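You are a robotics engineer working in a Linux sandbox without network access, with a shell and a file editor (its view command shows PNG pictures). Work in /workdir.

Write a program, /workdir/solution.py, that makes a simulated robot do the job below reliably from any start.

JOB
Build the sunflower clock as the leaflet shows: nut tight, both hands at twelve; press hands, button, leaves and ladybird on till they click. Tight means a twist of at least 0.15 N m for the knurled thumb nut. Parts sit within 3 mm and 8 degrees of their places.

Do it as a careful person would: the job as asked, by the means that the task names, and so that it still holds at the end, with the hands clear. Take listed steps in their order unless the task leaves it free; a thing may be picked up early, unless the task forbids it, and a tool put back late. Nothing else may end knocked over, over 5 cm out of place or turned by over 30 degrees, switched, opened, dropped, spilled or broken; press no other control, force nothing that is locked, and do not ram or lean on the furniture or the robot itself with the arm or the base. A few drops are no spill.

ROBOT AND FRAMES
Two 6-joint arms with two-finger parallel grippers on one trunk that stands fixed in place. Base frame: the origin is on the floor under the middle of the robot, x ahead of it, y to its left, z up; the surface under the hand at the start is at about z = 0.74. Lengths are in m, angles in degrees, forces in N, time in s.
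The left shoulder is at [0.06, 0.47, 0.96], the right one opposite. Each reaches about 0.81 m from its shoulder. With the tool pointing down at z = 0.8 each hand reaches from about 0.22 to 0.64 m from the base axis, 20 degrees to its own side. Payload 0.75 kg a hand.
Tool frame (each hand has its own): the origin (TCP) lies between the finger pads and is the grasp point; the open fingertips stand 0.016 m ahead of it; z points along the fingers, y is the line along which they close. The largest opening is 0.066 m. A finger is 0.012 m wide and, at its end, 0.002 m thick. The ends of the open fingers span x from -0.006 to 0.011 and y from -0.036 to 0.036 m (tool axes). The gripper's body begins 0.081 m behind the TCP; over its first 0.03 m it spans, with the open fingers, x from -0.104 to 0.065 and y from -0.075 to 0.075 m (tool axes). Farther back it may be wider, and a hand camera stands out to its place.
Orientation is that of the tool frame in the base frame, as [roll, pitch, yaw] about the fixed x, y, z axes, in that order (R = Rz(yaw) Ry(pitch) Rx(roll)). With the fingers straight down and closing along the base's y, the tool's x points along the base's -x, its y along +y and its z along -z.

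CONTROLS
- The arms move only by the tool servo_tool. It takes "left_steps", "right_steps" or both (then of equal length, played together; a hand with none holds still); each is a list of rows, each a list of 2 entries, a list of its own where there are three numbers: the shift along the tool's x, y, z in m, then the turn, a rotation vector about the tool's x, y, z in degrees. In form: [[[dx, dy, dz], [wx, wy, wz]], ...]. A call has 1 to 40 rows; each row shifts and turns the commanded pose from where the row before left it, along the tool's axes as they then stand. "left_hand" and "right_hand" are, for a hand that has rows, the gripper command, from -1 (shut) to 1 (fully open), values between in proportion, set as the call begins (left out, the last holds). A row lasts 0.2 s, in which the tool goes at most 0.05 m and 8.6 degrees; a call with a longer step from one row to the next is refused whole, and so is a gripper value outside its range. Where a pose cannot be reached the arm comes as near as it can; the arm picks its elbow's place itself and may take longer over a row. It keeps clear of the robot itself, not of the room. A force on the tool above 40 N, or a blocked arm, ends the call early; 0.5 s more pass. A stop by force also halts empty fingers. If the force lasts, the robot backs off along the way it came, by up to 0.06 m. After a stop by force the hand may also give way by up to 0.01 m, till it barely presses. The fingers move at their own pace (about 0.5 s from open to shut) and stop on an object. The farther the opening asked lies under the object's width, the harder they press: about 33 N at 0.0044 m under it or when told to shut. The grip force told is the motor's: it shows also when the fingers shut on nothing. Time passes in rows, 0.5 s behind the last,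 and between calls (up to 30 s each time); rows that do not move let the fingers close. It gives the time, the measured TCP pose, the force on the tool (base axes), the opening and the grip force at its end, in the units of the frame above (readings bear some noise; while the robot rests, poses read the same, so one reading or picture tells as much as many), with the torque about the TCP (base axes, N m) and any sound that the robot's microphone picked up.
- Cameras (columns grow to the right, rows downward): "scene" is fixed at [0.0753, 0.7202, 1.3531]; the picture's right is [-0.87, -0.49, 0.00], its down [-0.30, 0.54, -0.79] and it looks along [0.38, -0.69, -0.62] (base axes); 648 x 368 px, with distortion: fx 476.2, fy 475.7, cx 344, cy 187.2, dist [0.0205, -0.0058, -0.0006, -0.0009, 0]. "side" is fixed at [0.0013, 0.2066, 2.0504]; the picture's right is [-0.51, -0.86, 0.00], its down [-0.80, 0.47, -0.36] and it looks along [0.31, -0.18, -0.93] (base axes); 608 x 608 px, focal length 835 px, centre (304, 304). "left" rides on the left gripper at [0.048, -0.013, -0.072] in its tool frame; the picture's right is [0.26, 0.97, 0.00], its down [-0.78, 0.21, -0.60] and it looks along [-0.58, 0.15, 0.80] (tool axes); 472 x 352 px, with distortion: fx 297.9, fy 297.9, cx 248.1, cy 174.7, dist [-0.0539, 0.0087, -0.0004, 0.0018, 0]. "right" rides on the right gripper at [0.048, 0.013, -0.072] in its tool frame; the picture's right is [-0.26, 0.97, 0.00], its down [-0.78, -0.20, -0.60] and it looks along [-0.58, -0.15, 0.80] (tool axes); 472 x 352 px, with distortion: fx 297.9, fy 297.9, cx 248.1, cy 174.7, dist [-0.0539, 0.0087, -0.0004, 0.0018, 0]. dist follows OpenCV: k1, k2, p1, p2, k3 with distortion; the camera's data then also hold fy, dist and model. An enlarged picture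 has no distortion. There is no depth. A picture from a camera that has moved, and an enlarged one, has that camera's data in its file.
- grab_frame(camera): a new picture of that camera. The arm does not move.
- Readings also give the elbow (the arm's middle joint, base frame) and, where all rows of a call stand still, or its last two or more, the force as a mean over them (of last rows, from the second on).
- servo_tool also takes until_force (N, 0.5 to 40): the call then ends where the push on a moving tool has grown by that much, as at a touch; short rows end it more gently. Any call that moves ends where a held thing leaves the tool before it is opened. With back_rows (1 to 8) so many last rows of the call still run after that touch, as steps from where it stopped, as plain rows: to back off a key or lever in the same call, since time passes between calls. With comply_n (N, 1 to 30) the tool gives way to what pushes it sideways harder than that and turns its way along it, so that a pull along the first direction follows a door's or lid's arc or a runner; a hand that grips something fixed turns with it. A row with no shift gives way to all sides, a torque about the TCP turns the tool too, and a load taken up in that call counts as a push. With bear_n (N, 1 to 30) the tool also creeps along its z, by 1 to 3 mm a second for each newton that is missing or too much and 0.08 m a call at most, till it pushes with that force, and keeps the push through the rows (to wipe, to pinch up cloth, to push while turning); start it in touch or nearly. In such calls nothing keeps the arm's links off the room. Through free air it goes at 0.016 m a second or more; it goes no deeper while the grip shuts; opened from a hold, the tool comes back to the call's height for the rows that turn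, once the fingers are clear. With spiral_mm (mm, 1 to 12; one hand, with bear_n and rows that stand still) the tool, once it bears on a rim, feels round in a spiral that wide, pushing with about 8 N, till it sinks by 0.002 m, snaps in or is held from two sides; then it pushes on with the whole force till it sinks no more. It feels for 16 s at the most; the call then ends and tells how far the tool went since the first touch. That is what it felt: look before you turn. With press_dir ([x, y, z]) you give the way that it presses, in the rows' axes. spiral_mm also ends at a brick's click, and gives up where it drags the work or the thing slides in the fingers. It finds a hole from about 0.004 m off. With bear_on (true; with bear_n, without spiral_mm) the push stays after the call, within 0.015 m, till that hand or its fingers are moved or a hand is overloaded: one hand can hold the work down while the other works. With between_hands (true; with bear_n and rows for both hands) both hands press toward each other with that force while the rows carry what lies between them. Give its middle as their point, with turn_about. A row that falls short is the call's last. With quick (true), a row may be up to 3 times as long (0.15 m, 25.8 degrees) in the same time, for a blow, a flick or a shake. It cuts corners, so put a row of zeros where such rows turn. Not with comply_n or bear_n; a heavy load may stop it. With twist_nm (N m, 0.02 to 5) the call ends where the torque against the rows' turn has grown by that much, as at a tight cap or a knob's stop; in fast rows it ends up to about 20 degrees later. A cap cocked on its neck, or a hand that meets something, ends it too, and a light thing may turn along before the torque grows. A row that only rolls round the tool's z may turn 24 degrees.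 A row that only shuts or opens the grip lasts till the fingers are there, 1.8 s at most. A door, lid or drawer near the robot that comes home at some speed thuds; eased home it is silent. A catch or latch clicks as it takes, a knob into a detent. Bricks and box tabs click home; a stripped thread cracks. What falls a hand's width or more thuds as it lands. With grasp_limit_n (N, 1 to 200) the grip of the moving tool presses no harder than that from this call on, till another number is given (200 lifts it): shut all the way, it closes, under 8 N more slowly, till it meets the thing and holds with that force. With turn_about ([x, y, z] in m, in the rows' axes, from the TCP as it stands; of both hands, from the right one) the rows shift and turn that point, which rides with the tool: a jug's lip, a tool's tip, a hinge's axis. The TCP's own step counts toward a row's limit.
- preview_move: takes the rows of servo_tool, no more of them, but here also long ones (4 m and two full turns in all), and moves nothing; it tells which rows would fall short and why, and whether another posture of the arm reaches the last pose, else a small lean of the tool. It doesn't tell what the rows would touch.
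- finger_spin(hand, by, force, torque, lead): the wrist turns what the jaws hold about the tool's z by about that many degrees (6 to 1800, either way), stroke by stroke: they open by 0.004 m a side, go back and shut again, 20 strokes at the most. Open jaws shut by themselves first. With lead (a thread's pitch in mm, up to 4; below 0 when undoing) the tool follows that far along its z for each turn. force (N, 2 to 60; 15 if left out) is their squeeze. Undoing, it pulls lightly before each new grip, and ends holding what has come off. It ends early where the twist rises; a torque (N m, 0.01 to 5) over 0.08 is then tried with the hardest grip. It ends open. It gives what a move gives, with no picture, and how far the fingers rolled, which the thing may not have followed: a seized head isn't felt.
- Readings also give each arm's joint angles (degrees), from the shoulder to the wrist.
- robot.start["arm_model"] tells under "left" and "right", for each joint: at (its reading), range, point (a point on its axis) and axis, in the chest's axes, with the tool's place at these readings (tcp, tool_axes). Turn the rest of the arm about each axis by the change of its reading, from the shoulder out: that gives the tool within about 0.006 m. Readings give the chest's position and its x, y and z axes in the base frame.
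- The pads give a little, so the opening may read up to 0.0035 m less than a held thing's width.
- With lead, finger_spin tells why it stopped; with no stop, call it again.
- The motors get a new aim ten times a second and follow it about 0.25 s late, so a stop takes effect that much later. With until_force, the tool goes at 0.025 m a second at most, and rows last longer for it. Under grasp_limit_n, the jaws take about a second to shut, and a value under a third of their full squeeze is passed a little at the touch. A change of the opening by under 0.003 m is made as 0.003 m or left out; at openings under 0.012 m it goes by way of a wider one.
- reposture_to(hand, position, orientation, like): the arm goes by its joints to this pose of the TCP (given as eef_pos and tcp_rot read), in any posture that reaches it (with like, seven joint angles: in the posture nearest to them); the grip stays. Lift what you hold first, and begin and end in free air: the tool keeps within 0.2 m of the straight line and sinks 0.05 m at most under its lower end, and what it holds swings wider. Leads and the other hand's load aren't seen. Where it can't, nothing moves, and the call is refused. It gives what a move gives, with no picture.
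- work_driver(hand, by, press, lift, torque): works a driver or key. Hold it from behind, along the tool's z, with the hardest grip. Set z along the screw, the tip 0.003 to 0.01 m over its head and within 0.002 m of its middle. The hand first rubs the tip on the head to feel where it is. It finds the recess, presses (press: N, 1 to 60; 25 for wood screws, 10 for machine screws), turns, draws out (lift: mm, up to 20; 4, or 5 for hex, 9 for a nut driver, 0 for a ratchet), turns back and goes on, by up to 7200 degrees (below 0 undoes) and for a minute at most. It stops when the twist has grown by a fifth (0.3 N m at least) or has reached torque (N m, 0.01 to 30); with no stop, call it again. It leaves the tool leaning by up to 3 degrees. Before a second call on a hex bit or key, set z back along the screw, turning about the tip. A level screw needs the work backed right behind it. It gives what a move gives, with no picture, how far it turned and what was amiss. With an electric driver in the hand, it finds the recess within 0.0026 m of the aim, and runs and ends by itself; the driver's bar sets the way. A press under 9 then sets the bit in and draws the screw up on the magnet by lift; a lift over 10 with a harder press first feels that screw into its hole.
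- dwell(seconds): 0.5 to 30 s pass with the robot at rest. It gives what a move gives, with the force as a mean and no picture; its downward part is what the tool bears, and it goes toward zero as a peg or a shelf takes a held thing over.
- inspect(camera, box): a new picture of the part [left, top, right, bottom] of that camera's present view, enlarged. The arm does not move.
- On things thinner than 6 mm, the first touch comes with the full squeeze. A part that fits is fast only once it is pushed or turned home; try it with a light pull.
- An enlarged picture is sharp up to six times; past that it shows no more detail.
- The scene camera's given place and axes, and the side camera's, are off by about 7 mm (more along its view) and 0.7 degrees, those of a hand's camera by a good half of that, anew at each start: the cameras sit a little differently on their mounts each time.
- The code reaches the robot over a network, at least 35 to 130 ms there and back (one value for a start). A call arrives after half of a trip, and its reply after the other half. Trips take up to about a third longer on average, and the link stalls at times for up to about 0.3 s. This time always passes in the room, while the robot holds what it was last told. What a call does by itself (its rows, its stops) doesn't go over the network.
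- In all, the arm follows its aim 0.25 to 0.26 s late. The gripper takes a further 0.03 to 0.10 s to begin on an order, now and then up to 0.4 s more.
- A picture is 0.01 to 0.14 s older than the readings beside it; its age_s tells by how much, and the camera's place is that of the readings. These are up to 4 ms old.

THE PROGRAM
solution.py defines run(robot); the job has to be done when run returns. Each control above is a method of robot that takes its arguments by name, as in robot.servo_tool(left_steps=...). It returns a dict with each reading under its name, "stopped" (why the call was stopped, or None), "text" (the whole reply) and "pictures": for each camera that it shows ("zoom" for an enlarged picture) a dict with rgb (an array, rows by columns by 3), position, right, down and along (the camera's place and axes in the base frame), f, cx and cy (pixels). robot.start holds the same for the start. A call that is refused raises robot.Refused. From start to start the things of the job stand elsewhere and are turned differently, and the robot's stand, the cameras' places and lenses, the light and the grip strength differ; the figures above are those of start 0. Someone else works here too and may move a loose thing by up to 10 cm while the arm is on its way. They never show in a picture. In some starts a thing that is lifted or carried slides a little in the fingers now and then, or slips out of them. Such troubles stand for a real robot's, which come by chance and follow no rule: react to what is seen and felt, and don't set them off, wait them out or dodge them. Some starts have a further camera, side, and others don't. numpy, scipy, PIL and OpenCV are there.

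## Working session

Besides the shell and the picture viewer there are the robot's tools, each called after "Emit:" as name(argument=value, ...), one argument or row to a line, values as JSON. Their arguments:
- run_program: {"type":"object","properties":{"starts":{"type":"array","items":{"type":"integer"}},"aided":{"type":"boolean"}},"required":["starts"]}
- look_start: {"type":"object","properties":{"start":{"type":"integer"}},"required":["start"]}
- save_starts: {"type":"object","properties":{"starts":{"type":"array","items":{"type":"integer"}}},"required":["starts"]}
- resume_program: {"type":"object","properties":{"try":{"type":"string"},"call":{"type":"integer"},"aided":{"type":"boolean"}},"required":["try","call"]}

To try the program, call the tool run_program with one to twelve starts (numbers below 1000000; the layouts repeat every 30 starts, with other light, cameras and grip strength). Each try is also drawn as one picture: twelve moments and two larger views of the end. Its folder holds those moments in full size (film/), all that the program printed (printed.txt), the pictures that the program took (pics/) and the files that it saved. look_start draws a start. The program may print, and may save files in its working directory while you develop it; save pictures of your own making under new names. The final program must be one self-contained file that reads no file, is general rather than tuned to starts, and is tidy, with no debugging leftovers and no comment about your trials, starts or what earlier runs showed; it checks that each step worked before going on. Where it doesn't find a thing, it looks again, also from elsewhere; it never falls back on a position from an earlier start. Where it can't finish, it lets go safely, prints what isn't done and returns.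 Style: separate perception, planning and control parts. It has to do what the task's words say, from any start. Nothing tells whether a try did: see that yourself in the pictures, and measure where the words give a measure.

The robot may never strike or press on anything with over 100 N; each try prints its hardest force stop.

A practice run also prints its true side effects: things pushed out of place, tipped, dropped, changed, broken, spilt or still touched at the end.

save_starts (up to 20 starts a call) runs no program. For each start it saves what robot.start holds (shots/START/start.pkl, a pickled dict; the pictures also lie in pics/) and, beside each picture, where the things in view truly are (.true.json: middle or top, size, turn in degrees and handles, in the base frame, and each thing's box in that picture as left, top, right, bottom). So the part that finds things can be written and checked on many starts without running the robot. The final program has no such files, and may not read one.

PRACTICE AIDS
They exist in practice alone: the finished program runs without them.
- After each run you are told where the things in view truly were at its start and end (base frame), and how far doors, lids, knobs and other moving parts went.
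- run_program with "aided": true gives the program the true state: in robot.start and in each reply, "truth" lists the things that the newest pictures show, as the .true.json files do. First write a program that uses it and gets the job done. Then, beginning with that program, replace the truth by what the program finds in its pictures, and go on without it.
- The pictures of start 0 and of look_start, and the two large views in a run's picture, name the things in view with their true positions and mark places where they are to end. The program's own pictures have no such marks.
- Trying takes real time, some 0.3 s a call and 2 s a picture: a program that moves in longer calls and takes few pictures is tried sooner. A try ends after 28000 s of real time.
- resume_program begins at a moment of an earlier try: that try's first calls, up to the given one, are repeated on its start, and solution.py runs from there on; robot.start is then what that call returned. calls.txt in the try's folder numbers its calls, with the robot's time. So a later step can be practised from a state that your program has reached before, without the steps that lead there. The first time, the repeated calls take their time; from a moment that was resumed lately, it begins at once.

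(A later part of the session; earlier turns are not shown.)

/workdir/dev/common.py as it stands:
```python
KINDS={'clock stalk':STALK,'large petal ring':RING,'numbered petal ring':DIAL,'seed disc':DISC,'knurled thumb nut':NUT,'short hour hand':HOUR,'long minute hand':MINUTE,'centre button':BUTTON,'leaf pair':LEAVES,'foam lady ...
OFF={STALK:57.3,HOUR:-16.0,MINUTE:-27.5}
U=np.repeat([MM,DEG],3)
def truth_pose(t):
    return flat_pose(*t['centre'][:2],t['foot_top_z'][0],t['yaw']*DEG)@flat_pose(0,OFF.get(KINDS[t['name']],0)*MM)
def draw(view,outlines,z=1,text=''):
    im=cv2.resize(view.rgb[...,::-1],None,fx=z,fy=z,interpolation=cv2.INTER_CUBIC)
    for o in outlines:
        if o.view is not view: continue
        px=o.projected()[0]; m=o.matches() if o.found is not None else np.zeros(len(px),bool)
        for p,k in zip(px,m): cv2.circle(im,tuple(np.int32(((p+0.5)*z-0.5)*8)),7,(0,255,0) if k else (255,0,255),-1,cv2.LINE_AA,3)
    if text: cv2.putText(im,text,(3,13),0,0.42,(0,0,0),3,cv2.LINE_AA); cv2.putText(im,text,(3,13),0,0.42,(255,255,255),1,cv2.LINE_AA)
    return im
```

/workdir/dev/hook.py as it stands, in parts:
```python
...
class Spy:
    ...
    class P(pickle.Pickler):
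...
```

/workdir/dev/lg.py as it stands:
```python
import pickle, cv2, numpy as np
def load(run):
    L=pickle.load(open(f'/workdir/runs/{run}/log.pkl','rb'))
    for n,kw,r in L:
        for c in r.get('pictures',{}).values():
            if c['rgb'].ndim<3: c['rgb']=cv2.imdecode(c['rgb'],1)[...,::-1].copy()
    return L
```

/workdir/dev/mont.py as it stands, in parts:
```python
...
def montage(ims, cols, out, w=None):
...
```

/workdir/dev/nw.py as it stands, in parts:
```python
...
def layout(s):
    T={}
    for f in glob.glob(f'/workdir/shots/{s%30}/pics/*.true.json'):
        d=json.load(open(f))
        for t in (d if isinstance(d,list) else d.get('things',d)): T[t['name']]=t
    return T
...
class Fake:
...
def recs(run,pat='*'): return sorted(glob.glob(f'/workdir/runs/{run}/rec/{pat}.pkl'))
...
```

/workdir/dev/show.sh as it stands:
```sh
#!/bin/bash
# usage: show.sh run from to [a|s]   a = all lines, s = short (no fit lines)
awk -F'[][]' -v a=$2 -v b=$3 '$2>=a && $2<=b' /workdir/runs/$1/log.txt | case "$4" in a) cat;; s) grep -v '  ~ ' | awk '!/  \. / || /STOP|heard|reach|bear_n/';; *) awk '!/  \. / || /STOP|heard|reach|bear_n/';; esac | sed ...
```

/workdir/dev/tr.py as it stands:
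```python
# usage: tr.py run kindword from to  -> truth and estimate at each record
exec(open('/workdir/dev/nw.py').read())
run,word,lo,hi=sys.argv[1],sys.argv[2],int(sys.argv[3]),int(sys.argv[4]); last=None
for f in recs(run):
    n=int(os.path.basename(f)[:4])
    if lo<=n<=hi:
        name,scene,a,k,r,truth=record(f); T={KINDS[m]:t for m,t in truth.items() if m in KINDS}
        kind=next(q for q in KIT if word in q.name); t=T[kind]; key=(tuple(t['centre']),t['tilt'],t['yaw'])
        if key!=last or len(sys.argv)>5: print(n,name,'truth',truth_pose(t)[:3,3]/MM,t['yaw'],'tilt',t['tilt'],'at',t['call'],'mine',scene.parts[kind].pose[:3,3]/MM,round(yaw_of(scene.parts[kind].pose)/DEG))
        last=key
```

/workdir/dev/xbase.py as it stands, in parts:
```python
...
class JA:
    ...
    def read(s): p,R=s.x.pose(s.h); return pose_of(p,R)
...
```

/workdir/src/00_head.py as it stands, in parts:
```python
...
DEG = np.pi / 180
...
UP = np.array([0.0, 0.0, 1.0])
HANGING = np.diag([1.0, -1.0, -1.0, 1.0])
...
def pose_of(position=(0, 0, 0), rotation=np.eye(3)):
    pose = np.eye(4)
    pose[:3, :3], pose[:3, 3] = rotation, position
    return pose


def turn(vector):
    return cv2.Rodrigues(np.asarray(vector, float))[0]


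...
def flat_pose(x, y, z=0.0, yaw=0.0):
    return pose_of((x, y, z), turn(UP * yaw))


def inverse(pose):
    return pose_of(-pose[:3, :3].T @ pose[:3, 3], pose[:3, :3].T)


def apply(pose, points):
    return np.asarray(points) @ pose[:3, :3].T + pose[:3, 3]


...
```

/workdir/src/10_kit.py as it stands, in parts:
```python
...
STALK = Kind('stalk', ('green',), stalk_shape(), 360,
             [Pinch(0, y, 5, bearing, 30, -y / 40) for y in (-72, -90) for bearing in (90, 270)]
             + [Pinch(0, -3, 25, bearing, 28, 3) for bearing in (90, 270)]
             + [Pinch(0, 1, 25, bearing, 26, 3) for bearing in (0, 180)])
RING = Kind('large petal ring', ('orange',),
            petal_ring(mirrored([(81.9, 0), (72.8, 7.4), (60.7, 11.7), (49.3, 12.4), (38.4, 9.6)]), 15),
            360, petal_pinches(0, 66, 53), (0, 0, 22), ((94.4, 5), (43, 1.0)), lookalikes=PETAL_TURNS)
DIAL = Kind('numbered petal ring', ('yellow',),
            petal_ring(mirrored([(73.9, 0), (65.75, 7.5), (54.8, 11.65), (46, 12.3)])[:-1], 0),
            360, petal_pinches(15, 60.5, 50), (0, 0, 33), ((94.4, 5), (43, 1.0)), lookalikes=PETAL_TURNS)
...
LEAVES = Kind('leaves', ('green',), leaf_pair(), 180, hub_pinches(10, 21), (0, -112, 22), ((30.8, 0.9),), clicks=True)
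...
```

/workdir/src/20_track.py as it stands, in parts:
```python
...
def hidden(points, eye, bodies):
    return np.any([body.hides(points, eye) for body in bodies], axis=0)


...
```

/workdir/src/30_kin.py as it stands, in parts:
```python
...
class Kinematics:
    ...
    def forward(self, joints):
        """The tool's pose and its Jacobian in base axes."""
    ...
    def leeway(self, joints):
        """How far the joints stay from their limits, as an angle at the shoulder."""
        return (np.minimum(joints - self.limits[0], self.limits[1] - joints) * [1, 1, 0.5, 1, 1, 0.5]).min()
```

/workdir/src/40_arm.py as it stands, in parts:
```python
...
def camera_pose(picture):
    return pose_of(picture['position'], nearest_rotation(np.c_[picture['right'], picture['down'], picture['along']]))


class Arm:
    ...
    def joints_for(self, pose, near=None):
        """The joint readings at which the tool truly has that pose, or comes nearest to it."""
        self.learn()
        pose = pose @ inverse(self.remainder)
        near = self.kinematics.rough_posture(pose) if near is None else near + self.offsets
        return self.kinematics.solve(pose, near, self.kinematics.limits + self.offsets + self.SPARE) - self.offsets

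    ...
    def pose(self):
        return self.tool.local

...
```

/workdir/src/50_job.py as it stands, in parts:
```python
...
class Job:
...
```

```bash
cd /workdir; cat dev/xnut.py dev/x4.py; ls runs | tr '\n' ' '; grep -l "finger_spin" runs/*/calls.txt | head
```

```text
def nut_pose(job, arm, z, x=1.0, yaw=None):
    h = hold_of(Pinch(0, 0, z, 0, 26), 0) @ pose_of(((4 - x) * MM, 0, 0))
    return flat_pose(*job.scene.parts[NUT].pose[:3, 3], yaw_of(arm.pose @ HANGING) if yaw is None else yaw) @ h
def grip_nut(job, arm, n=3):
    nut = job.scene.parts[NUT]
    for _ in range(n):
        arm.glide(nut_pose(job, arm, 1.5), 0.2)
        job.scene.watch(arm, job.other(arm), nut, [0.2, 0.2, 1, 0.5, 0.5, 5])
        e = step_between(nut_pose(job, arm, 1.5), arm.pose) / U
        note('err', e, 'nut', nut.frame.local[:3, 3] / MM)
        if norm(e[:3]) < 1.3: break
def roll(arm, by, step=22, **o):
    n = int(np.ceil(abs(by) / step))
    ran = arm.play([[[0, 0, 0], [0, 0, by / n]]] * n, **o)
    if ran: arm.command = arm.kinematics.solve(nudge(arm.kinematics.pose(arm.command), np.r_[0, 0, 0, 0, 0, by * DEG]), arm.command + np.r_[0, 0, 0, 0, 0, by * DEG])
    note('roll', np.degrees(arm.joints), np.degrees(arm.command))
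    return ran
def sync(arm):
    p = arm.kinematics.pose(arm.joints)
    arm.note(arm.robot.reposture_to(hand=arm.side, position=p[:3, 3].tolist(), orientation=Rotation.from_matrix(p[:3, :3]).as_euler('xyz', degrees=True).tolist()))
    arm.command = arm.kinematics.solve(p, arm.joints); arm.lead = np.radians([0, -1.0, -0.2, 0, 0, 0]); note('sync', np.degrees(arm.joints - arm.command))
def from_truth(job, kinds):
    job.robot.grab_frame(camera='scene')
    for n, t in Dev.truth.items():
        if KINDS.get(n) in kinds: job.scene.parts[KINDS[n]].frame.local = truth_pose(t)
def experiment(robot):
    job = Job(robot); arm = job.arms[1]; kin = arm.kinematics; rng = np.random.default_rng(1)
    goal = flat_pose(0.30, 0, 0.85, -90 * DEG) @ HANGING
    arm.follow([arm.joints_for(goal)])
    base = arm.command.copy(); out = []
    def rec(tag):
        r = arm.reply; out.append(dict(tag=tag, c=arm.command.copy(), q=arm.joints.copy(), F=r['right_contact_force'], M=r['right_moment'], j=r['right_joint angles'], pos=r['right_eef_pos'], t=r['clock']))
    rec('first')
    p = kin.pose(base)
    r = robot.reposture_to(hand='right', position=p[:3, 3].tolist(), orientation=Rotation.from_matrix(p[:3, :3]).as_euler('xyz', degrees=True).tolist()); arm.note(r); rec('repost')
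    print(r['text'][-200:], np.degrees(out[0]['q'] - base), np.degrees(out[1]['q'] - base))
    for k in range(90):   # wrist joints only
        c = base.copy(); c[[3, 4]] += rng.uniform(-1, 1, 2) * DEG
        arm.play(arm.rows([c])); rec('wrist')
    for k in range(40):   # shoulder only
        c = base.copy(); c[1] += rng.uniform(-1.6, 1.6) * DEG
        arm.play(arm.rows([c])); rec('shoulder')
    for k in range(90):   # base and elbow
        c = base.copy(); c[[0, 2]] += rng.uniform(-1, 1, 2) * [0.5, 0.9] * DEG
        arm.play(arm.rows([c])); rec('big')
    pickle.dump(out, open('id.pkl', 'wb'))
002_start1 004_start0 005_start0 006_start0 006_start10 006_start14 006_start22 006_start27 006_start3 006_start7 006_start8 007_start0 008_start0 009_start0 009_start8 010_start0 010_start3 010_start8 011_start0 011_start3 011_start8 012_start0 012_start3 012_start8 013_start3 013_start8 014_start0 014_start8 015_start0 015_start3 015_start8 016_start3 017_start0 018_start3 019_start3 020_start0 021_start3 022_start3 023_start0 023_start1 023_start15 023_start5 runs/016_start3/calls.txt
```

```bash
cd /workdir; for r in 023_start0:470:676 023_start5:520:720 023_start15:780:966; do IFS=: read a b c <<< "$r"; echo == $a; dev/show.sh $a $b $c a | grep -E "twist" | sed 's/ t [0-9.]* F/ F/' | cut -c1-170; done; python3 dev/tr.py 023_start5 thumb 507 720 | cut -c1-120
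```

```text
== 023_start0
[497] . servo_ r 36 {'twist_nm': 0.08} F [0.3, 0.4, -2.0] M [0.0, 0.0, 0.0] gap 25.50 
[518] . servo_ r 36 {'twist_nm': 0.08} F [1.9, 1.0, 5.8] M [-0.18, 0.14, 0.06] gap 25.70 
[539] . servo_ r 37 {'twist_nm': 0.08} F [-2.3, -4.9, 0.4] M [0.03, -0.05, 0.03] gap 25.50 
[560] . servo_ r 37 {'twist_nm': 0.08} F [-1.4, -3.2, 0.1] M [0.04, -0.07, 0.06] gap 25.50 
[581] . servo_ r 37 {'twist_nm': 0.08} F [-0.2, -1.5, 1.5] M [-0.05, 0.13, 0.04] gap 25.50 
[602] . servo_ r 36 {'twist_nm': 0.08} F [2.3, 3.2, 0.2] M [-0.2, 0.1, 0.06] gap 25.50 
[623] . servo_ r 40 {'twist_nm': 0.25} F [0.3, 1.1, 2.7] M [-0.05, 0.32, 0.0] gap 25.00 
[624] . servo_ r 40 {'twist_nm': 0.25} F [2.5, 3.0, 5.2] M [-0.27, 0.17, 0.05] gap 25.00 
[625] . servo_ r 11 {'twist_nm': 0.25} F [-1.1, -1.2, -1.0] M [-0.11, 0.22, 0.03] gap 25.00 
[646] . servo_ r 40 {'twist_nm': 0.25} F [1.7, 3.0, -0.9] M [-0.16, 0.16, 0.05] gap 25.00 
[647] . servo_ r 40 {'twist_nm': 0.25} F [0.9, 1.9, -0.8] M [-0.3, 0.23, 0.11] gap 25.00 
[648] . servo_ r 10 {'twist_nm': 0.25} F [1.9, 2.1, -0.4] M [-0.24, 0.23, 0.15] gap 25.00 
[669] . servo_ r 40 {'twist_nm': 0.25} F [-0.9, -0.3, 1.0] M [0.03, -0.05, -0.11] gap 25.00 STOP stopped in row 26 (right hand): the torque grew by the amount as
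== 023_start5
[547] . servo_ r 36 {'twist_nm': 0.08} F [-1.3, -0.4, 1.6] M [-0.17, 0.01, 0.05] gap 25.60 
[567] . servo_ r 37 {'twist_nm': 0.08} F [-0.1, -1.7, 0.4] M [0.14, -0.17, 0.05] gap 25.60 
[575] . servo_ r 40 {'twist_nm': 0.25} F [0.0, -1.5, -0.7] M [0.07, -0.23, 0.01] gap 25.00 
[576] . servo_ r 40 {'twist_nm': 0.25} F [2.0, 2.5, 0.7] M [-0.25, 0.16, 0.05] gap 25.00 
[577] . servo_ r 11 {'twist_nm': 0.25} F [1.4, 2.2, 0.0] M [0.06, -0.22, 0.06] gap 25.00 
[598] . servo_ r 40 {'twist_nm': 0.25} F [-0.8, -1.1, 2.7] M [-0.15, 0.08, 0.04] gap 25.00 
[599] . servo_ r 40 {'twist_nm': 0.25} F [0.4, 2.5, 6.5] M [-0.31, 0.23, 0.03] gap 25.20 
[600] . servo_ r 11 {'twist_nm': 0.25} F [0.3, 1.1, 0.3] M [0.13, -0.16, 0.02] gap 25.00 
[621] . servo_ r 40 {'twist_nm': 0.25} F [-2.2, -3.6, -0.9] M [0.07, -0.26, -0.01] gap 25.00 
[622] . servo_ r 40 {'twist_nm': 0.25} F [0.3, 0.9, 2.5] M [-0.23, 0.15, 0.06] gap 25.00 
[623] . servo_ r 10 {'twist_nm': 0.25} F [-1.1, -2.5, 2.0] M [-0.06, 0.01, 0.03] gap 25.00 
[644] . servo_ r 40 {'twist_nm': 0.25} F [-2.8, -2.4, 1.6] M [0.04, -0.25, 0.01] gap 25.20 
[645] . servo_ r 40 {'twist_nm': 0.25} F [0.4, -0.7, 1.0] M [0.03, 0.0, 0.03] gap 25.20 
[646] . servo_ r 10 {'twist_nm': 0.25} F [0.4, 1.3, 3.3] M [-0.08, 0.08, 0.0] gap 25.00 
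[667] . servo_ r 40 {'twist_nm': 0.25} F [-0.5, -1.8, 1.8] M [-0.09, -0.09, 0.0] gap 25.00 
[668] . servo_ r 40 {'twist_nm': 0.25} F [0.5, -0.1, 6.2] M [-0.14, 0.11, 0.02] gap 25.00 
[669] . servo_ r 10 {'twist_nm': 0.25} F [-0.7, -0.3, 1.2] M [0.07, -0.12, 0.02] gap 25.00 
[690] . servo_ r 40 {'twist_nm': 0.25} F [0.2, 0.7, 3.4] M [0.07, -0.14, 0.01] gap 25.00 
[691] . servo_ r 40 {'twist_nm': 0.25} F [-0.1, 0.9, 2.7] M [-0.1, 0.06, 0.03] gap 25.00 
[692] . servo_ r 10 {'twist_nm': 0.25} F [1.7, 1.8, 6.4] M [-0.19, 0.08, 0.05] gap 25.00 
[713] . servo_ r 40 {'twist_nm': 0.25} F [2.0, 3.2, -0.5] M [-0.06, 0.1, 0.0] gap 0.00 STOP stopped in row 6 (right hand): the held thing left the tool; the comm
== 023_start15
[804] . servo_ r 36 {'twist_nm': 0.08} F [4.1, 6.2, -0.1] M [-0.01, 0.02, 0.01] gap 25.40 
[825] . servo_ r 37 {'twist_nm': 0.08} F [-0.3, -0.6, -0.9] M [-0.04, -0.07, 0.03] gap 25.40 
[846] . servo_ r 36 {'twist_nm': 0.08} F [-1.0, -2.4, -0.2] M [-0.08, 0.15, 0.05] gap 25.70 
[860] . servo_ r 37 {'twist_nm': 0.08} F [-3.7, -6.9, -2.4] M [0.05, -0.05, 0.03] gap 25.40 
[881] . servo_ r 36 {'twist_nm': 0.08} F [1.4, 2.5, 0.2] M [-0.13, 0.2, 0.03] gap 25.40 
[902] . servo_ r 40 {'twist_nm': 0.25} F [2.7, 2.3, 8.7] M [-0.11, 0.17, 0.06] gap 25.10 
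[903] . servo_ r 40 {'twist_nm': 0.25} F [-1.6, -0.8, 1.4] M [0.02, 0.1, 0.01] gap 25.10 
[904] . servo_ r 11 {'twist_nm': 0.25} F [3.1, 4.8, 7.2] M [-0.15, 0.15, 0.05] gap 25.10 
[925] . servo_ r 40 {'twist_nm': 0.25} F [-1.4, -4.3, 0.3] M [-0.01, 0.25, 0.01] gap 25.40 
[926] . servo_ r 40 {'twist_nm': 0.25} F [2.4, 3.2, 2.7] M [-0.19, 0.09, 0.03] gap 25.10 
[927] . servo_ r 10 {'twist_nm': 0.25} F [-0.2, -1.4, 1.4] M [-0.03, 0.02, 0.03] gap 25.10 
[935] . servo_ r 40 {'twist_nm': 0.25} F [3.1, 4.1, 6.9] M [-0.15, 0.15, 0.02] gap 25.10 
[936] . servo_ r 40 {'twist_nm': 0.25} F [1.1, 0.1, 0.6] M [-0.02, 0.04, 0.02] gap 25.10 
[937] . servo_ r 11 {'twist_nm': 0.25} F [1.3, 3.4, 5.0] M [-0.19, 0.22, 0.0] gap 25.10 
[958] . servo_ r 40 {'twist_nm': 0.25} F [-2.5, -6.5, 3.9] M [0.05, 0.05, 0.15] gap 25.10 
[959] . servo_ r 40 {'twist_nm': 0.25} F [1.7, 4.4, 0.8] M [-0.1, 0.08, 0.04] gap 0.00 STOP stopped in row 37 (right hand): the held thing left the tool; the com
511 sight truth [337.  -8. 801.] -31.0 tilt 0 at 511 mine [334.94  -4.45 800.93] -47
528 sight_clock truth [337.  -9. 801.] -31.0 tilt 0 at 528 mine [335.64  -8.11 800.92] -48
531 watch truth [337.  -9. 801.] -31.0 tilt 1 at 532 mine [335.6   -8.04 800.92] -47
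534 watch truth [338. -10. 801.] -31.0 tilt 1 at 535 mine [336.25  -8.12 801.97] -47
549 watch truth [339. -11. 801.] 62.0 tilt 1 at 550 mine [336.32  -7.43 801.91] -46
569 watch truth [338. -13. 800.] 151.0 tilt 1 at 570 mine [337.35  -8.43 801.71] -44
579 watch truth [339. -13. 800.] -119.0 tilt 2 at 580 mine [337.24  -9.51 802.92] -45
602 watch truth [340. -13. 799.] -30.0 tilt 2 at 603 mine [338.18 -10.4  800.61] -44
625 watch truth [340. -13. 798.] 60.0 tilt 2 at 626 mine [338.39 -10.13 800.13] -46
648 watch truth [339. -13. 798.] 150.0 tilt 2 at 649 mine [338.45 -10.67 799.5 ] -46
671 watch truth [340. -13. 797.] -119.0 tilt 2 at 672 mine [338.16 -10.48 798.94] -46
694 watch truth [340. -13. 797.] -29.0 tilt 2 at 695 mine [339.34 -10.26 799.71] -46
```

```bash
cd /workdir; ls tmp/*.png | head -60 | tr '\n' ' '; cat > tmp/l1.py <<'E'
exec(open('/workdir/dev/nw.py').read())
for s in range(30):
    T=layout(s); print(s,*[f"{n.split()[0][:4]}({T[n]['centre'][0]*100:.0f},{T[n]['centre'][1]*100:.0f})" for n in ('clock stalk','large petal ring','numbered petal ring')],end=' | ' if s%2==0 else '\n')
print(layout(0)['foam ladybird']); print(layout(0)['leaf pair']); print(layout(0)['leaflet'])
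E
python3 tmp/l1.py
```

```text
tmp/a.png tmp/b.png tmp/m1.png tmp/m2.png tmp/m3.png 0 cloc(34,6) larg(52,28) numb(48,-18) | 1 cloc(36,4) larg(53,19) numb(52,-14)
2 cloc(46,10) larg(59,32) numb(61,-14) | 3 cloc(37,6) larg(41,26) numb(49,-12)
4 cloc(48,-9) larg(52,11) numb(52,-32) | 5 cloc(35,2) larg(48,23) numb(51,-22)
6 cloc(45,-0) larg(57,19) numb(60,-23) | 7 cloc(35,11) larg(56,27) numb(60,-11)
8 cloc(33,7) larg(53,24) numb(53,-15) | 9 cloc(36,7) larg(46,26) numb(41,-28)
10 cloc(44,6) larg(47,26) numb(53,-22) | 11 cloc(36,5) larg(52,28) numb(54,-10)
12 cloc(38,22) larg(54,41) numb(53,2) | 13 cloc(41,17) larg(55,33) numb(58,-10)
14 cloc(37,10) larg(53,34) numb(51,-18) | 15 cloc(42,6) larg(50,30) numb(53,-12)
16 cloc(40,11) larg(52,36) numb(51,-7) | 17 cloc(35,14) larg(52,38) numb(49,-4)
18 cloc(34,6) larg(52,24) numb(49,-14) | 19 cloc(44,1) larg(57,18) numb(55,-21)
20 cloc(41,1) larg(56,22) numb(58,-14) | 21 cloc(33,-1) larg(49,20) numb(49,-20)
22 cloc(42,8) larg(38,31) numb(42,-16) | 23 cloc(42,15) larg(50,34) numb(54,-8)
24 cloc(46,5) larg(59,31) numb(63,-14) | 25 cloc(41,-3) larg(50,20) numb(50,-24)
26 cloc(48,-3) larg(61,18) numb(61,-24) | 27 cloc(44,0) larg(53,30) numb(59,-16)
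28 cloc(54,-1) larg(60,17) numb(61,-17) | 29 cloc(50,13) larg(56,31) numb(57,-11)
{'name': 'foam ladybird', 'centre': [0.263, 0.183, 0.749], 'size': [0.023, 0.023, 0.018], 'yaw': -142.0, 'tilt': 0, 'foot_top_z': [0.74, 0.758]}
{'name': 'leaf pair', 'centre': [0.318, 0.29, 0.746], 'size': [0.136, 0.043, 0.012], 'yaw': -66.0, 'tilt': 0, 'foot_top_z': [0.74, 0.752], 'box': [333, 19, 467, 79]}Traceback (most recent call last):
  File "/workdir/tmp/l1.py", line 4, in <module>
    print(layout(0)['foam ladybird']); print(layout(0)['leaf pair']); print(layout(0)['leaflet'])
                                                                            ~~~~~~~~~^^^^^^^^^^^
KeyError: 'leaflet'
```

View /workdir/runs/023_start0/film.png

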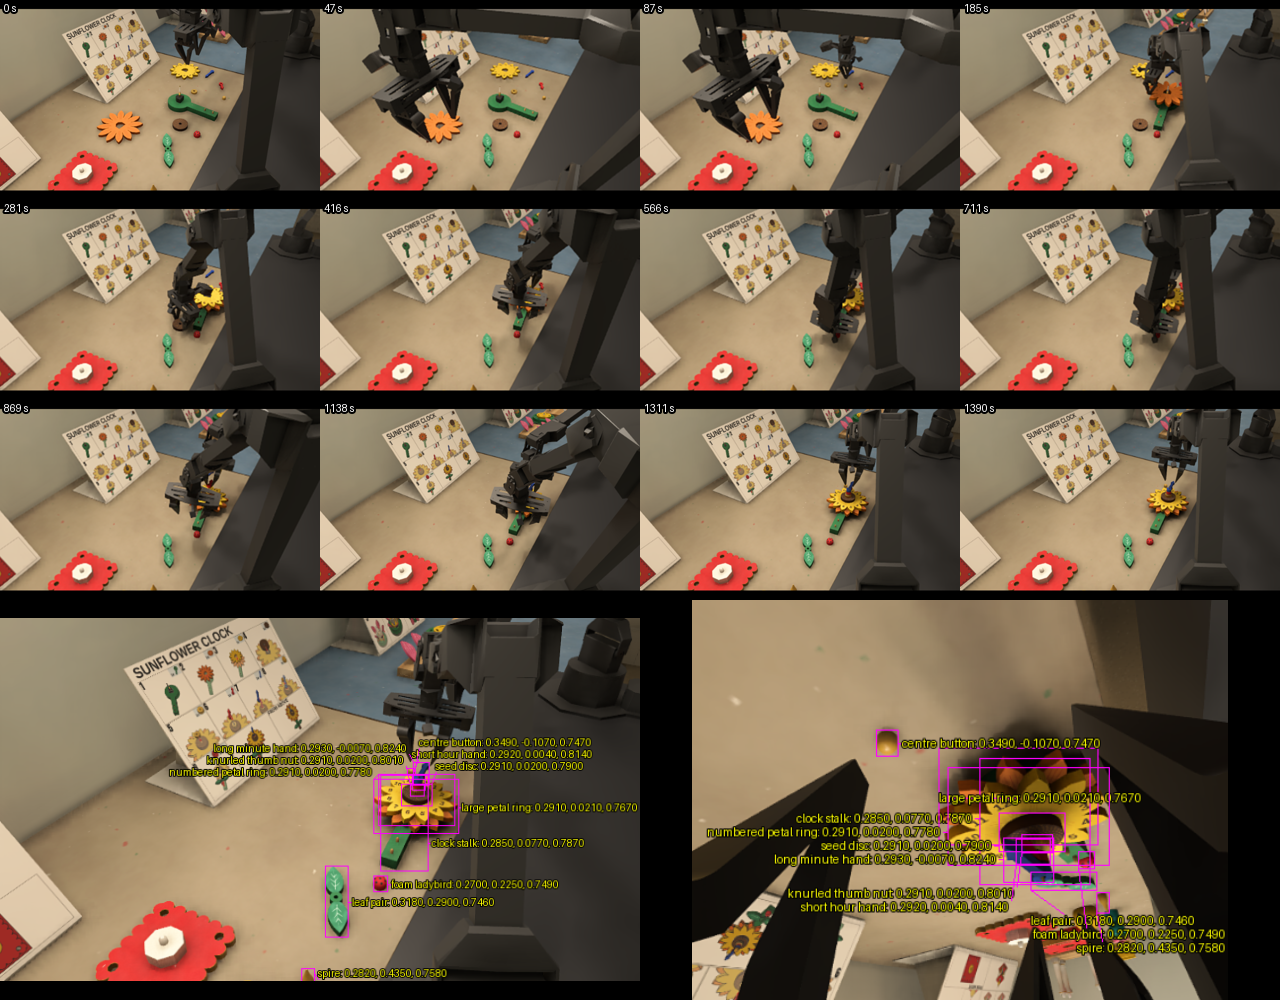

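```bash
cd /workdir; ls runs/002_start1/pics | head -20 | tr '\n' ' '; ls runs/004_start0/pics | head -30 | tr '\n' ' '; cat > tmp/l2.py <<'E'
exec(open('/workdir/dev/nw.py').read())
ims=[]
for run in ('023_start0','023_start5','023_start15','023_start1'):
    for f in recs(run,'*spot*')[:8]:
        name,state,shots,truth=pickle.load(open(f,'rb')); t=truth.get('foam ladybird')
        for p in shots[1:]:
            if t is None: continue
            c=inverse(camera_pose(p)); q=apply(c,np.array(t['centre'])); u=q[:2]/q[2]*p['f']+[p['cx'],p['cy']]
            im=cv2.imdecode(p['rgb'],1)[...,::-1]
            red=(im[...,2]>1.8*im[...,1].astype(int))&(im[...,2]>80)
            if p['f']>1500 and red[120:230,180:290].mean()>0.5 and len(ims)<4: ims.append(np.ascontiguousarray(im))
montage(ims,4,'tmp/a.png',400); print(len(ims))
E
python3 tmp/l2.py
```

```text
000_left.json 000_left.png 000_right.json 000_right.png 000_scene.json 000_scene.png 000_side.json 000_side.png 000_left.json 000_left.png 000_right.json 000_right.png 000_scene.json 000_scene.png 000_side.json 000_side.png 001_zoom.json 001_zoom.png 002_zoom.json 002_zoom.png 003_zoom.json 003_zoom.png 004_zoom.json 004_zoom.png 005_zoom.json 005_zoom.png 006_zoom.json 006_zoom.png 007_zoom.json 007_zoom.png 008_zoom.json 008_zoom.png 009_zoom.json 009_zoom.png 010_zoom.json 010_zoom.png 011_zoom.json 011_zoom.png 4
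```

View /workdir/tmp/a.png

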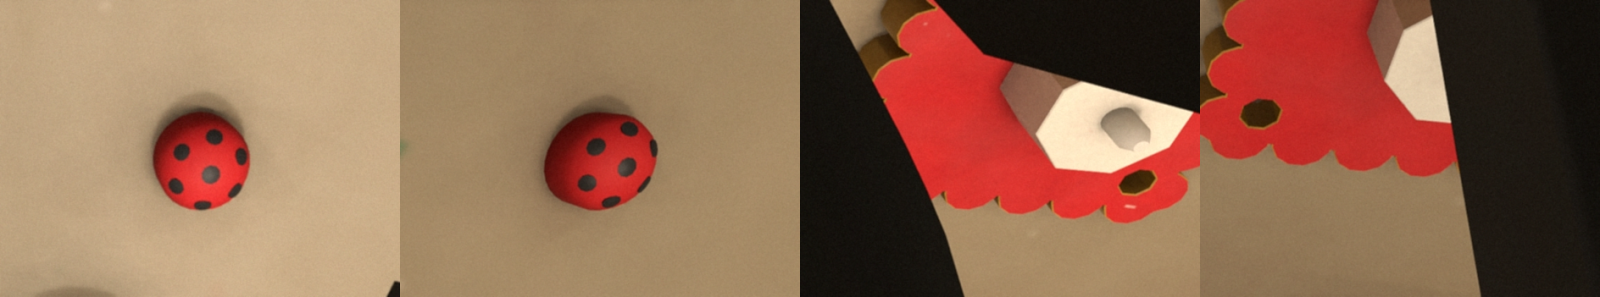

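```bash
cd /workdir; cat > tmp/m1.py <<'E'
import pickle,numpy as np
np.set_printoptions(precision=2,suppress=True,linewidth=200)
D=np.pi/180; lev=np.array([0.5,0.52,0.33,0.17,0.17,0.004])*1e3
for run in ('023_start0','023_start5','023_start15'):
    M=pickle.load(open(f'/workdir/runs/{run}/moves.pkl','rb'))
    for side in ('left','right'):
        ms=[m for m in M if m['side']==side and m['free'] and m['ran']]
        out=[]
        for j in range(5):
            for lo,hi in ((0,0.04),(0.04,0.3),(0.3,1),(1,999)):
                e=[]
                for m in ms:
                    p=np.vstack([m['before'],m['path']]); d=(p[-1]-p[0])[j]/D
                    if lo<=abs(d)<hi: e.append((m['after']-m['path'][-1])[j]*(np.sign(d) if lo else 1)*lev[j])
                out.append(f'{np.median(e):5.2f}±{np.percentile(np.abs(e-np.median(e)),80):.2f}({len(e)})' if len(e)>3 else '      -     ')
            out.append('\n   ')
        if side=='left' or run=='023_start0': print(run,side,'\n   ',*out)
E
python3 tmp/m1.py; dev/show.sh 023_start0 820 881 s | cut -c1-120 | head -40
```

```text
023_start0 left 
    -0.20±0.62(46) -0.31±1.07(31) -0.73±2.14(9) -0.09±3.10(48) 
    -0.15±0.90(31)  1.21±1.40(8) -1.14±2.89(17)  0.72±4.87(78) 
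     0.48±1.23(26)  0.64±1.28(19) -0.03±2.10(23) -0.24±3.48(66) 
    -0.02±0.20(20)  0.03±0.73(41) -0.02±0.65(23)  0.10±1.15(50) 
    -0.10±0.50(10)  0.01±0.82(21)  0.34±1.11(24) -0.18±1.07(79) 
   
023_start0 right 
    -0.06±0.62(193)  0.20±0.98(71) -0.76±1.18(21) -2.34±10.04(49) 
    -0.04±1.08(172)  0.02±1.34(46) -1.04±2.49(33)  0.95±11.50(83) 
    -0.00±1.40(168)  0.66±1.28(47) -0.36±1.98(47) -0.98±4.30(72) 
     0.01±0.30(39)  0.08±0.57(176)  0.01±0.65(69)  0.51±3.32(50) 
     0.05±0.61(23)  0.03±0.87(141)  0.00±0.93(84) -0.06±1.48(86) 
   
023_start5 left 
     0.24±0.51(23) -0.18±0.81(11) -1.34±1.39(7) -0.84±2.64(57) 
    -0.09±0.79(11) -0.01±2.33(6) -0.54±2.96(7)  3.00±6.91(74) 
     0.00±1.08(14)  0.10±1.72(11) -1.01±2.59(16)  0.04±2.76(57) 
    -0.00±1.16(11) -0.26±0.71(16) -0.03±0.82(16)  0.16±1.12(55) 
    -0.12±0.13(4) -0.25±0.98(14)  0.36±0.71(12)  0.06±1.41(68) 
   
023_start15 left 
     0.05±0.59(33) -0.06±1.76(17) -0.52±1.91(9) -0.84±3.99(57) 
     0.04±0.52(25)       -       0.12±2.76(10)  1.56±6.93(78) 
     0.14±0.92(23)  0.08±1.93(10)  0.18±2.78(15) -0.34±3.80(68) 
    -0.06±0.25(14) -0.04±0.78(26)  0.02±0.86(24)  0.03±0.98(52) 
    -0.09±0.48(11) -0.09±0.79(16)  0.19±0.97(15) -0.02±1.53(74) 
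   
[823] at [-0.2 -0.9 21. -0.1 -0.4 1.3] h 90.0
[826] at [1.1 0.2 14.7 0.4 -0.9 1.3] h 83.7
[826] gate 88 end
[833] at [-0.4 0.2 15.8 0.4 -0.5 1.5] h 84.8
[836] at [-0.1 -1.2 13.7 -0.5 0.4 0.1] h 82.7
[843] at [0.5 0. 15.2 -0.5 0.1 0.1] h 84.2
[846] at [-0.4 -1.1 10.4 0.1 -0.2 -0.1] h 79.4
[851] at [0.9 -0.7 8.4 -0. -0.4 -0.1] h 77.4
[854] at [-0.3 -0.9 15.1 -0.3 0.2 -0.1] h 84.1
[857] at [0.4 -0.4 12. -0.1 -0. 0.1] h 81.0
[864] at [0.9 -0.5 11. -0.3 -0.2 0.3] h 80.0
[867] at [0.3 0.3 4.8 -0.1 -0.5 0.6] h 73.8
[867] gate 78 end
[867] >> lower
[870] at [0.4 -0.2 0.7 -0.2 0.2 0.2] h 69.7
[873] at [0.4 -0.3 0.7 -0.2 0.3 -0.1] h 69.7
[874] . servo_ r 15 {'bear_n': 20, 'press_dir': [-0.004857675913177118, 0.07790089600516888, 0.9969492732262331]} t 940.
[876] at [-0.1 -0.3 -0.4 -0.3 0.4 -0.2] h 68.6
[876] >> release
[881] truth stalk [287. 14.84 740.] -176.00 tilt 0 mine [291.23 16.76 740.] -174.56
[881] truth hour hand [0.1 -0.13 69.] 0.0 tilt 0 age 0 mine [0.06 0.16 68.38] -0.2 0.1
[881] >> step minute hand
[881] >> place_stalk
[881] >> relay ladybird
[881] >> take ladybird left tilt 0 cost 0.5
```

```bash
cd /workdir; cat > tmp/o1.py <<'E'
exec(open('/workdir/dev/nw.py').read())
def vp(arm,x,y,z,yaw=0,tilt=-10):
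    s=np.sign(arm.kinematics.shoulder[1])
    return pose_of((x,y*s,z),turn(UP*(np.pi-s*yaw*DEG))@turn((0,tilt*DEG,0))@HANGING[:3,:3])
base=[(0.38,0.12,1.03),(0.22,0.10,1.03),(0.22,0.30,1.03),(0.40,0.28,1.03)]
sets={'base':base,
 'b+1':base+[(0.40,0.25,1.0,75)],
 'b+2':base+[(0.40,0.25,1.0,75),(0.27,0.10,0.93,25,0)],
 'alt':[(0.40,0.28,1.03),(0.22,0.30,1.03),(0.22,0.10,1.03),(0.38,0.12,1.03),(0.42,0.18,0.97,90,0)],
 'alt2':[(0.40,0.28,1.03),(0.22,0.30,1.03),(0.22,0.10,1.03),(0.38,0.12,1.03),(0.42,0.18,0.97,90,0),(0.28,0.06,0.93,20,0)]}
noise=np.r_[1.5,1.5,1,.5,.5,.3]*U
for name,V in sets.items():
    res=[]
    for s in range(0,30,2):
        job=Job(Fake(s)); arms=job.handler.arms; T=layout(s); P={KINDS[n]:truth_pose(t) for n,t in T.items() if n in KINDS}
        big=[STALK,RING,DIAL,LEAVES]; N=12+12; H=np.diag(np.r_[np.radians(np.tile([2,1,2,3,3,4],2))**-2.,np.full(12,1e-3)]); cnt=[0,0]; lee=[]
        for i,arm in enumerate(arms):
            for v in V:
                g=vp(arm,*v); q=arm.joints_for(g); pose,J=arm.kinematics.forward(q); cam=pose@arm.camera.local; lee.append(arm.kinematics.leeway(q)/DEG)
                arm.tool.local=pose
                for k,kind in enumerate(big):
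                    pts=apply(P[kind],kind.skin); l=apply(inverse(cam),pts); px=arm.centre+arm.focal*l[:,:2]/l[:,2:]
                    vis=((px>0)&(px<arm.picture_size)).all(1)&(l[:,2]>0)&~hidden(pts,cam[:3,3],arm.bodies)
                    if vis.mean()<0.75: continue
                    cnt[i]+=1; A=np.zeros((6,N)); Jp=J.copy(); Jp[:3]+=np.cross(J[3:].T,P[kind][:3,3]-pose[:3,3]).T
                    A[:,6*i:6*i+6]=Jp; A[0,12+3*k]=A[1,13+3*k]=A[5,14+3*k]=-1; A/=noise[:,None]; H+=A.T@A
        C=np.linalg.inv(H); Js=[a.kinematics.forward(a.joints_for(flat_pose(0.33,0,0.82,sg*np.pi/2)@HANGING))[1] for a,sg in zip(arms,(1,-1))]
        A=np.zeros((6,N)); A[:,:6]=Js[0]; A[:,6:12]=-Js[1]; res.append(np.r_[np.sqrt(np.diag(A@C@A.T))/U,cnt])
    res=np.array(res); print(name,'mean',res.mean(0),'max',res[:,:6].max(0),res[:,6:].min(0),'leeway',np.round(lee[:len(V)]))
E
python3 tmp/o1.py
```

```text
base mean [ 5.66 16.49  1.29  0.29  0.5   1.97  6.07  3.33] max [16.7  30.17  1.65  0.49  0.78  2.98] [3. 2.] leeway [12. 36. 24. 22.]
b+1 mean [12.84 15.36  2.4   0.49  0.56  1.77  6.53  3.6 ] max [27.09 31.28  4.54  0.68  0.89  2.92] [3. 2.] leeway [12. 36. 24. 22. 10.]
b+2 mean [ 6.02 11.83  1.84  0.53  0.55  1.89  6.73  3.67] max [17.43 32.88  2.67  0.94  0.86  2.97] [3. 2.] leeway [12. 36. 24. 22. 10.  0.]
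alt mean [12.45  5.55  1.87  0.43  0.35  2.29  5.93  3.13] max [19.64 13.74  3.71  1.02  0.69  2.97] [4. 2.] leeway [26. 36. 13. 25.  5.]
alt2 mean [14.77 21.16  2.21  0.52  0.49  2.28  6.2   3.13] max [25.44 34.98  2.79  0.74  1.09  3.  ] [4. 2.] leeway [26. 36. 13. 25.  5. 10.]
```

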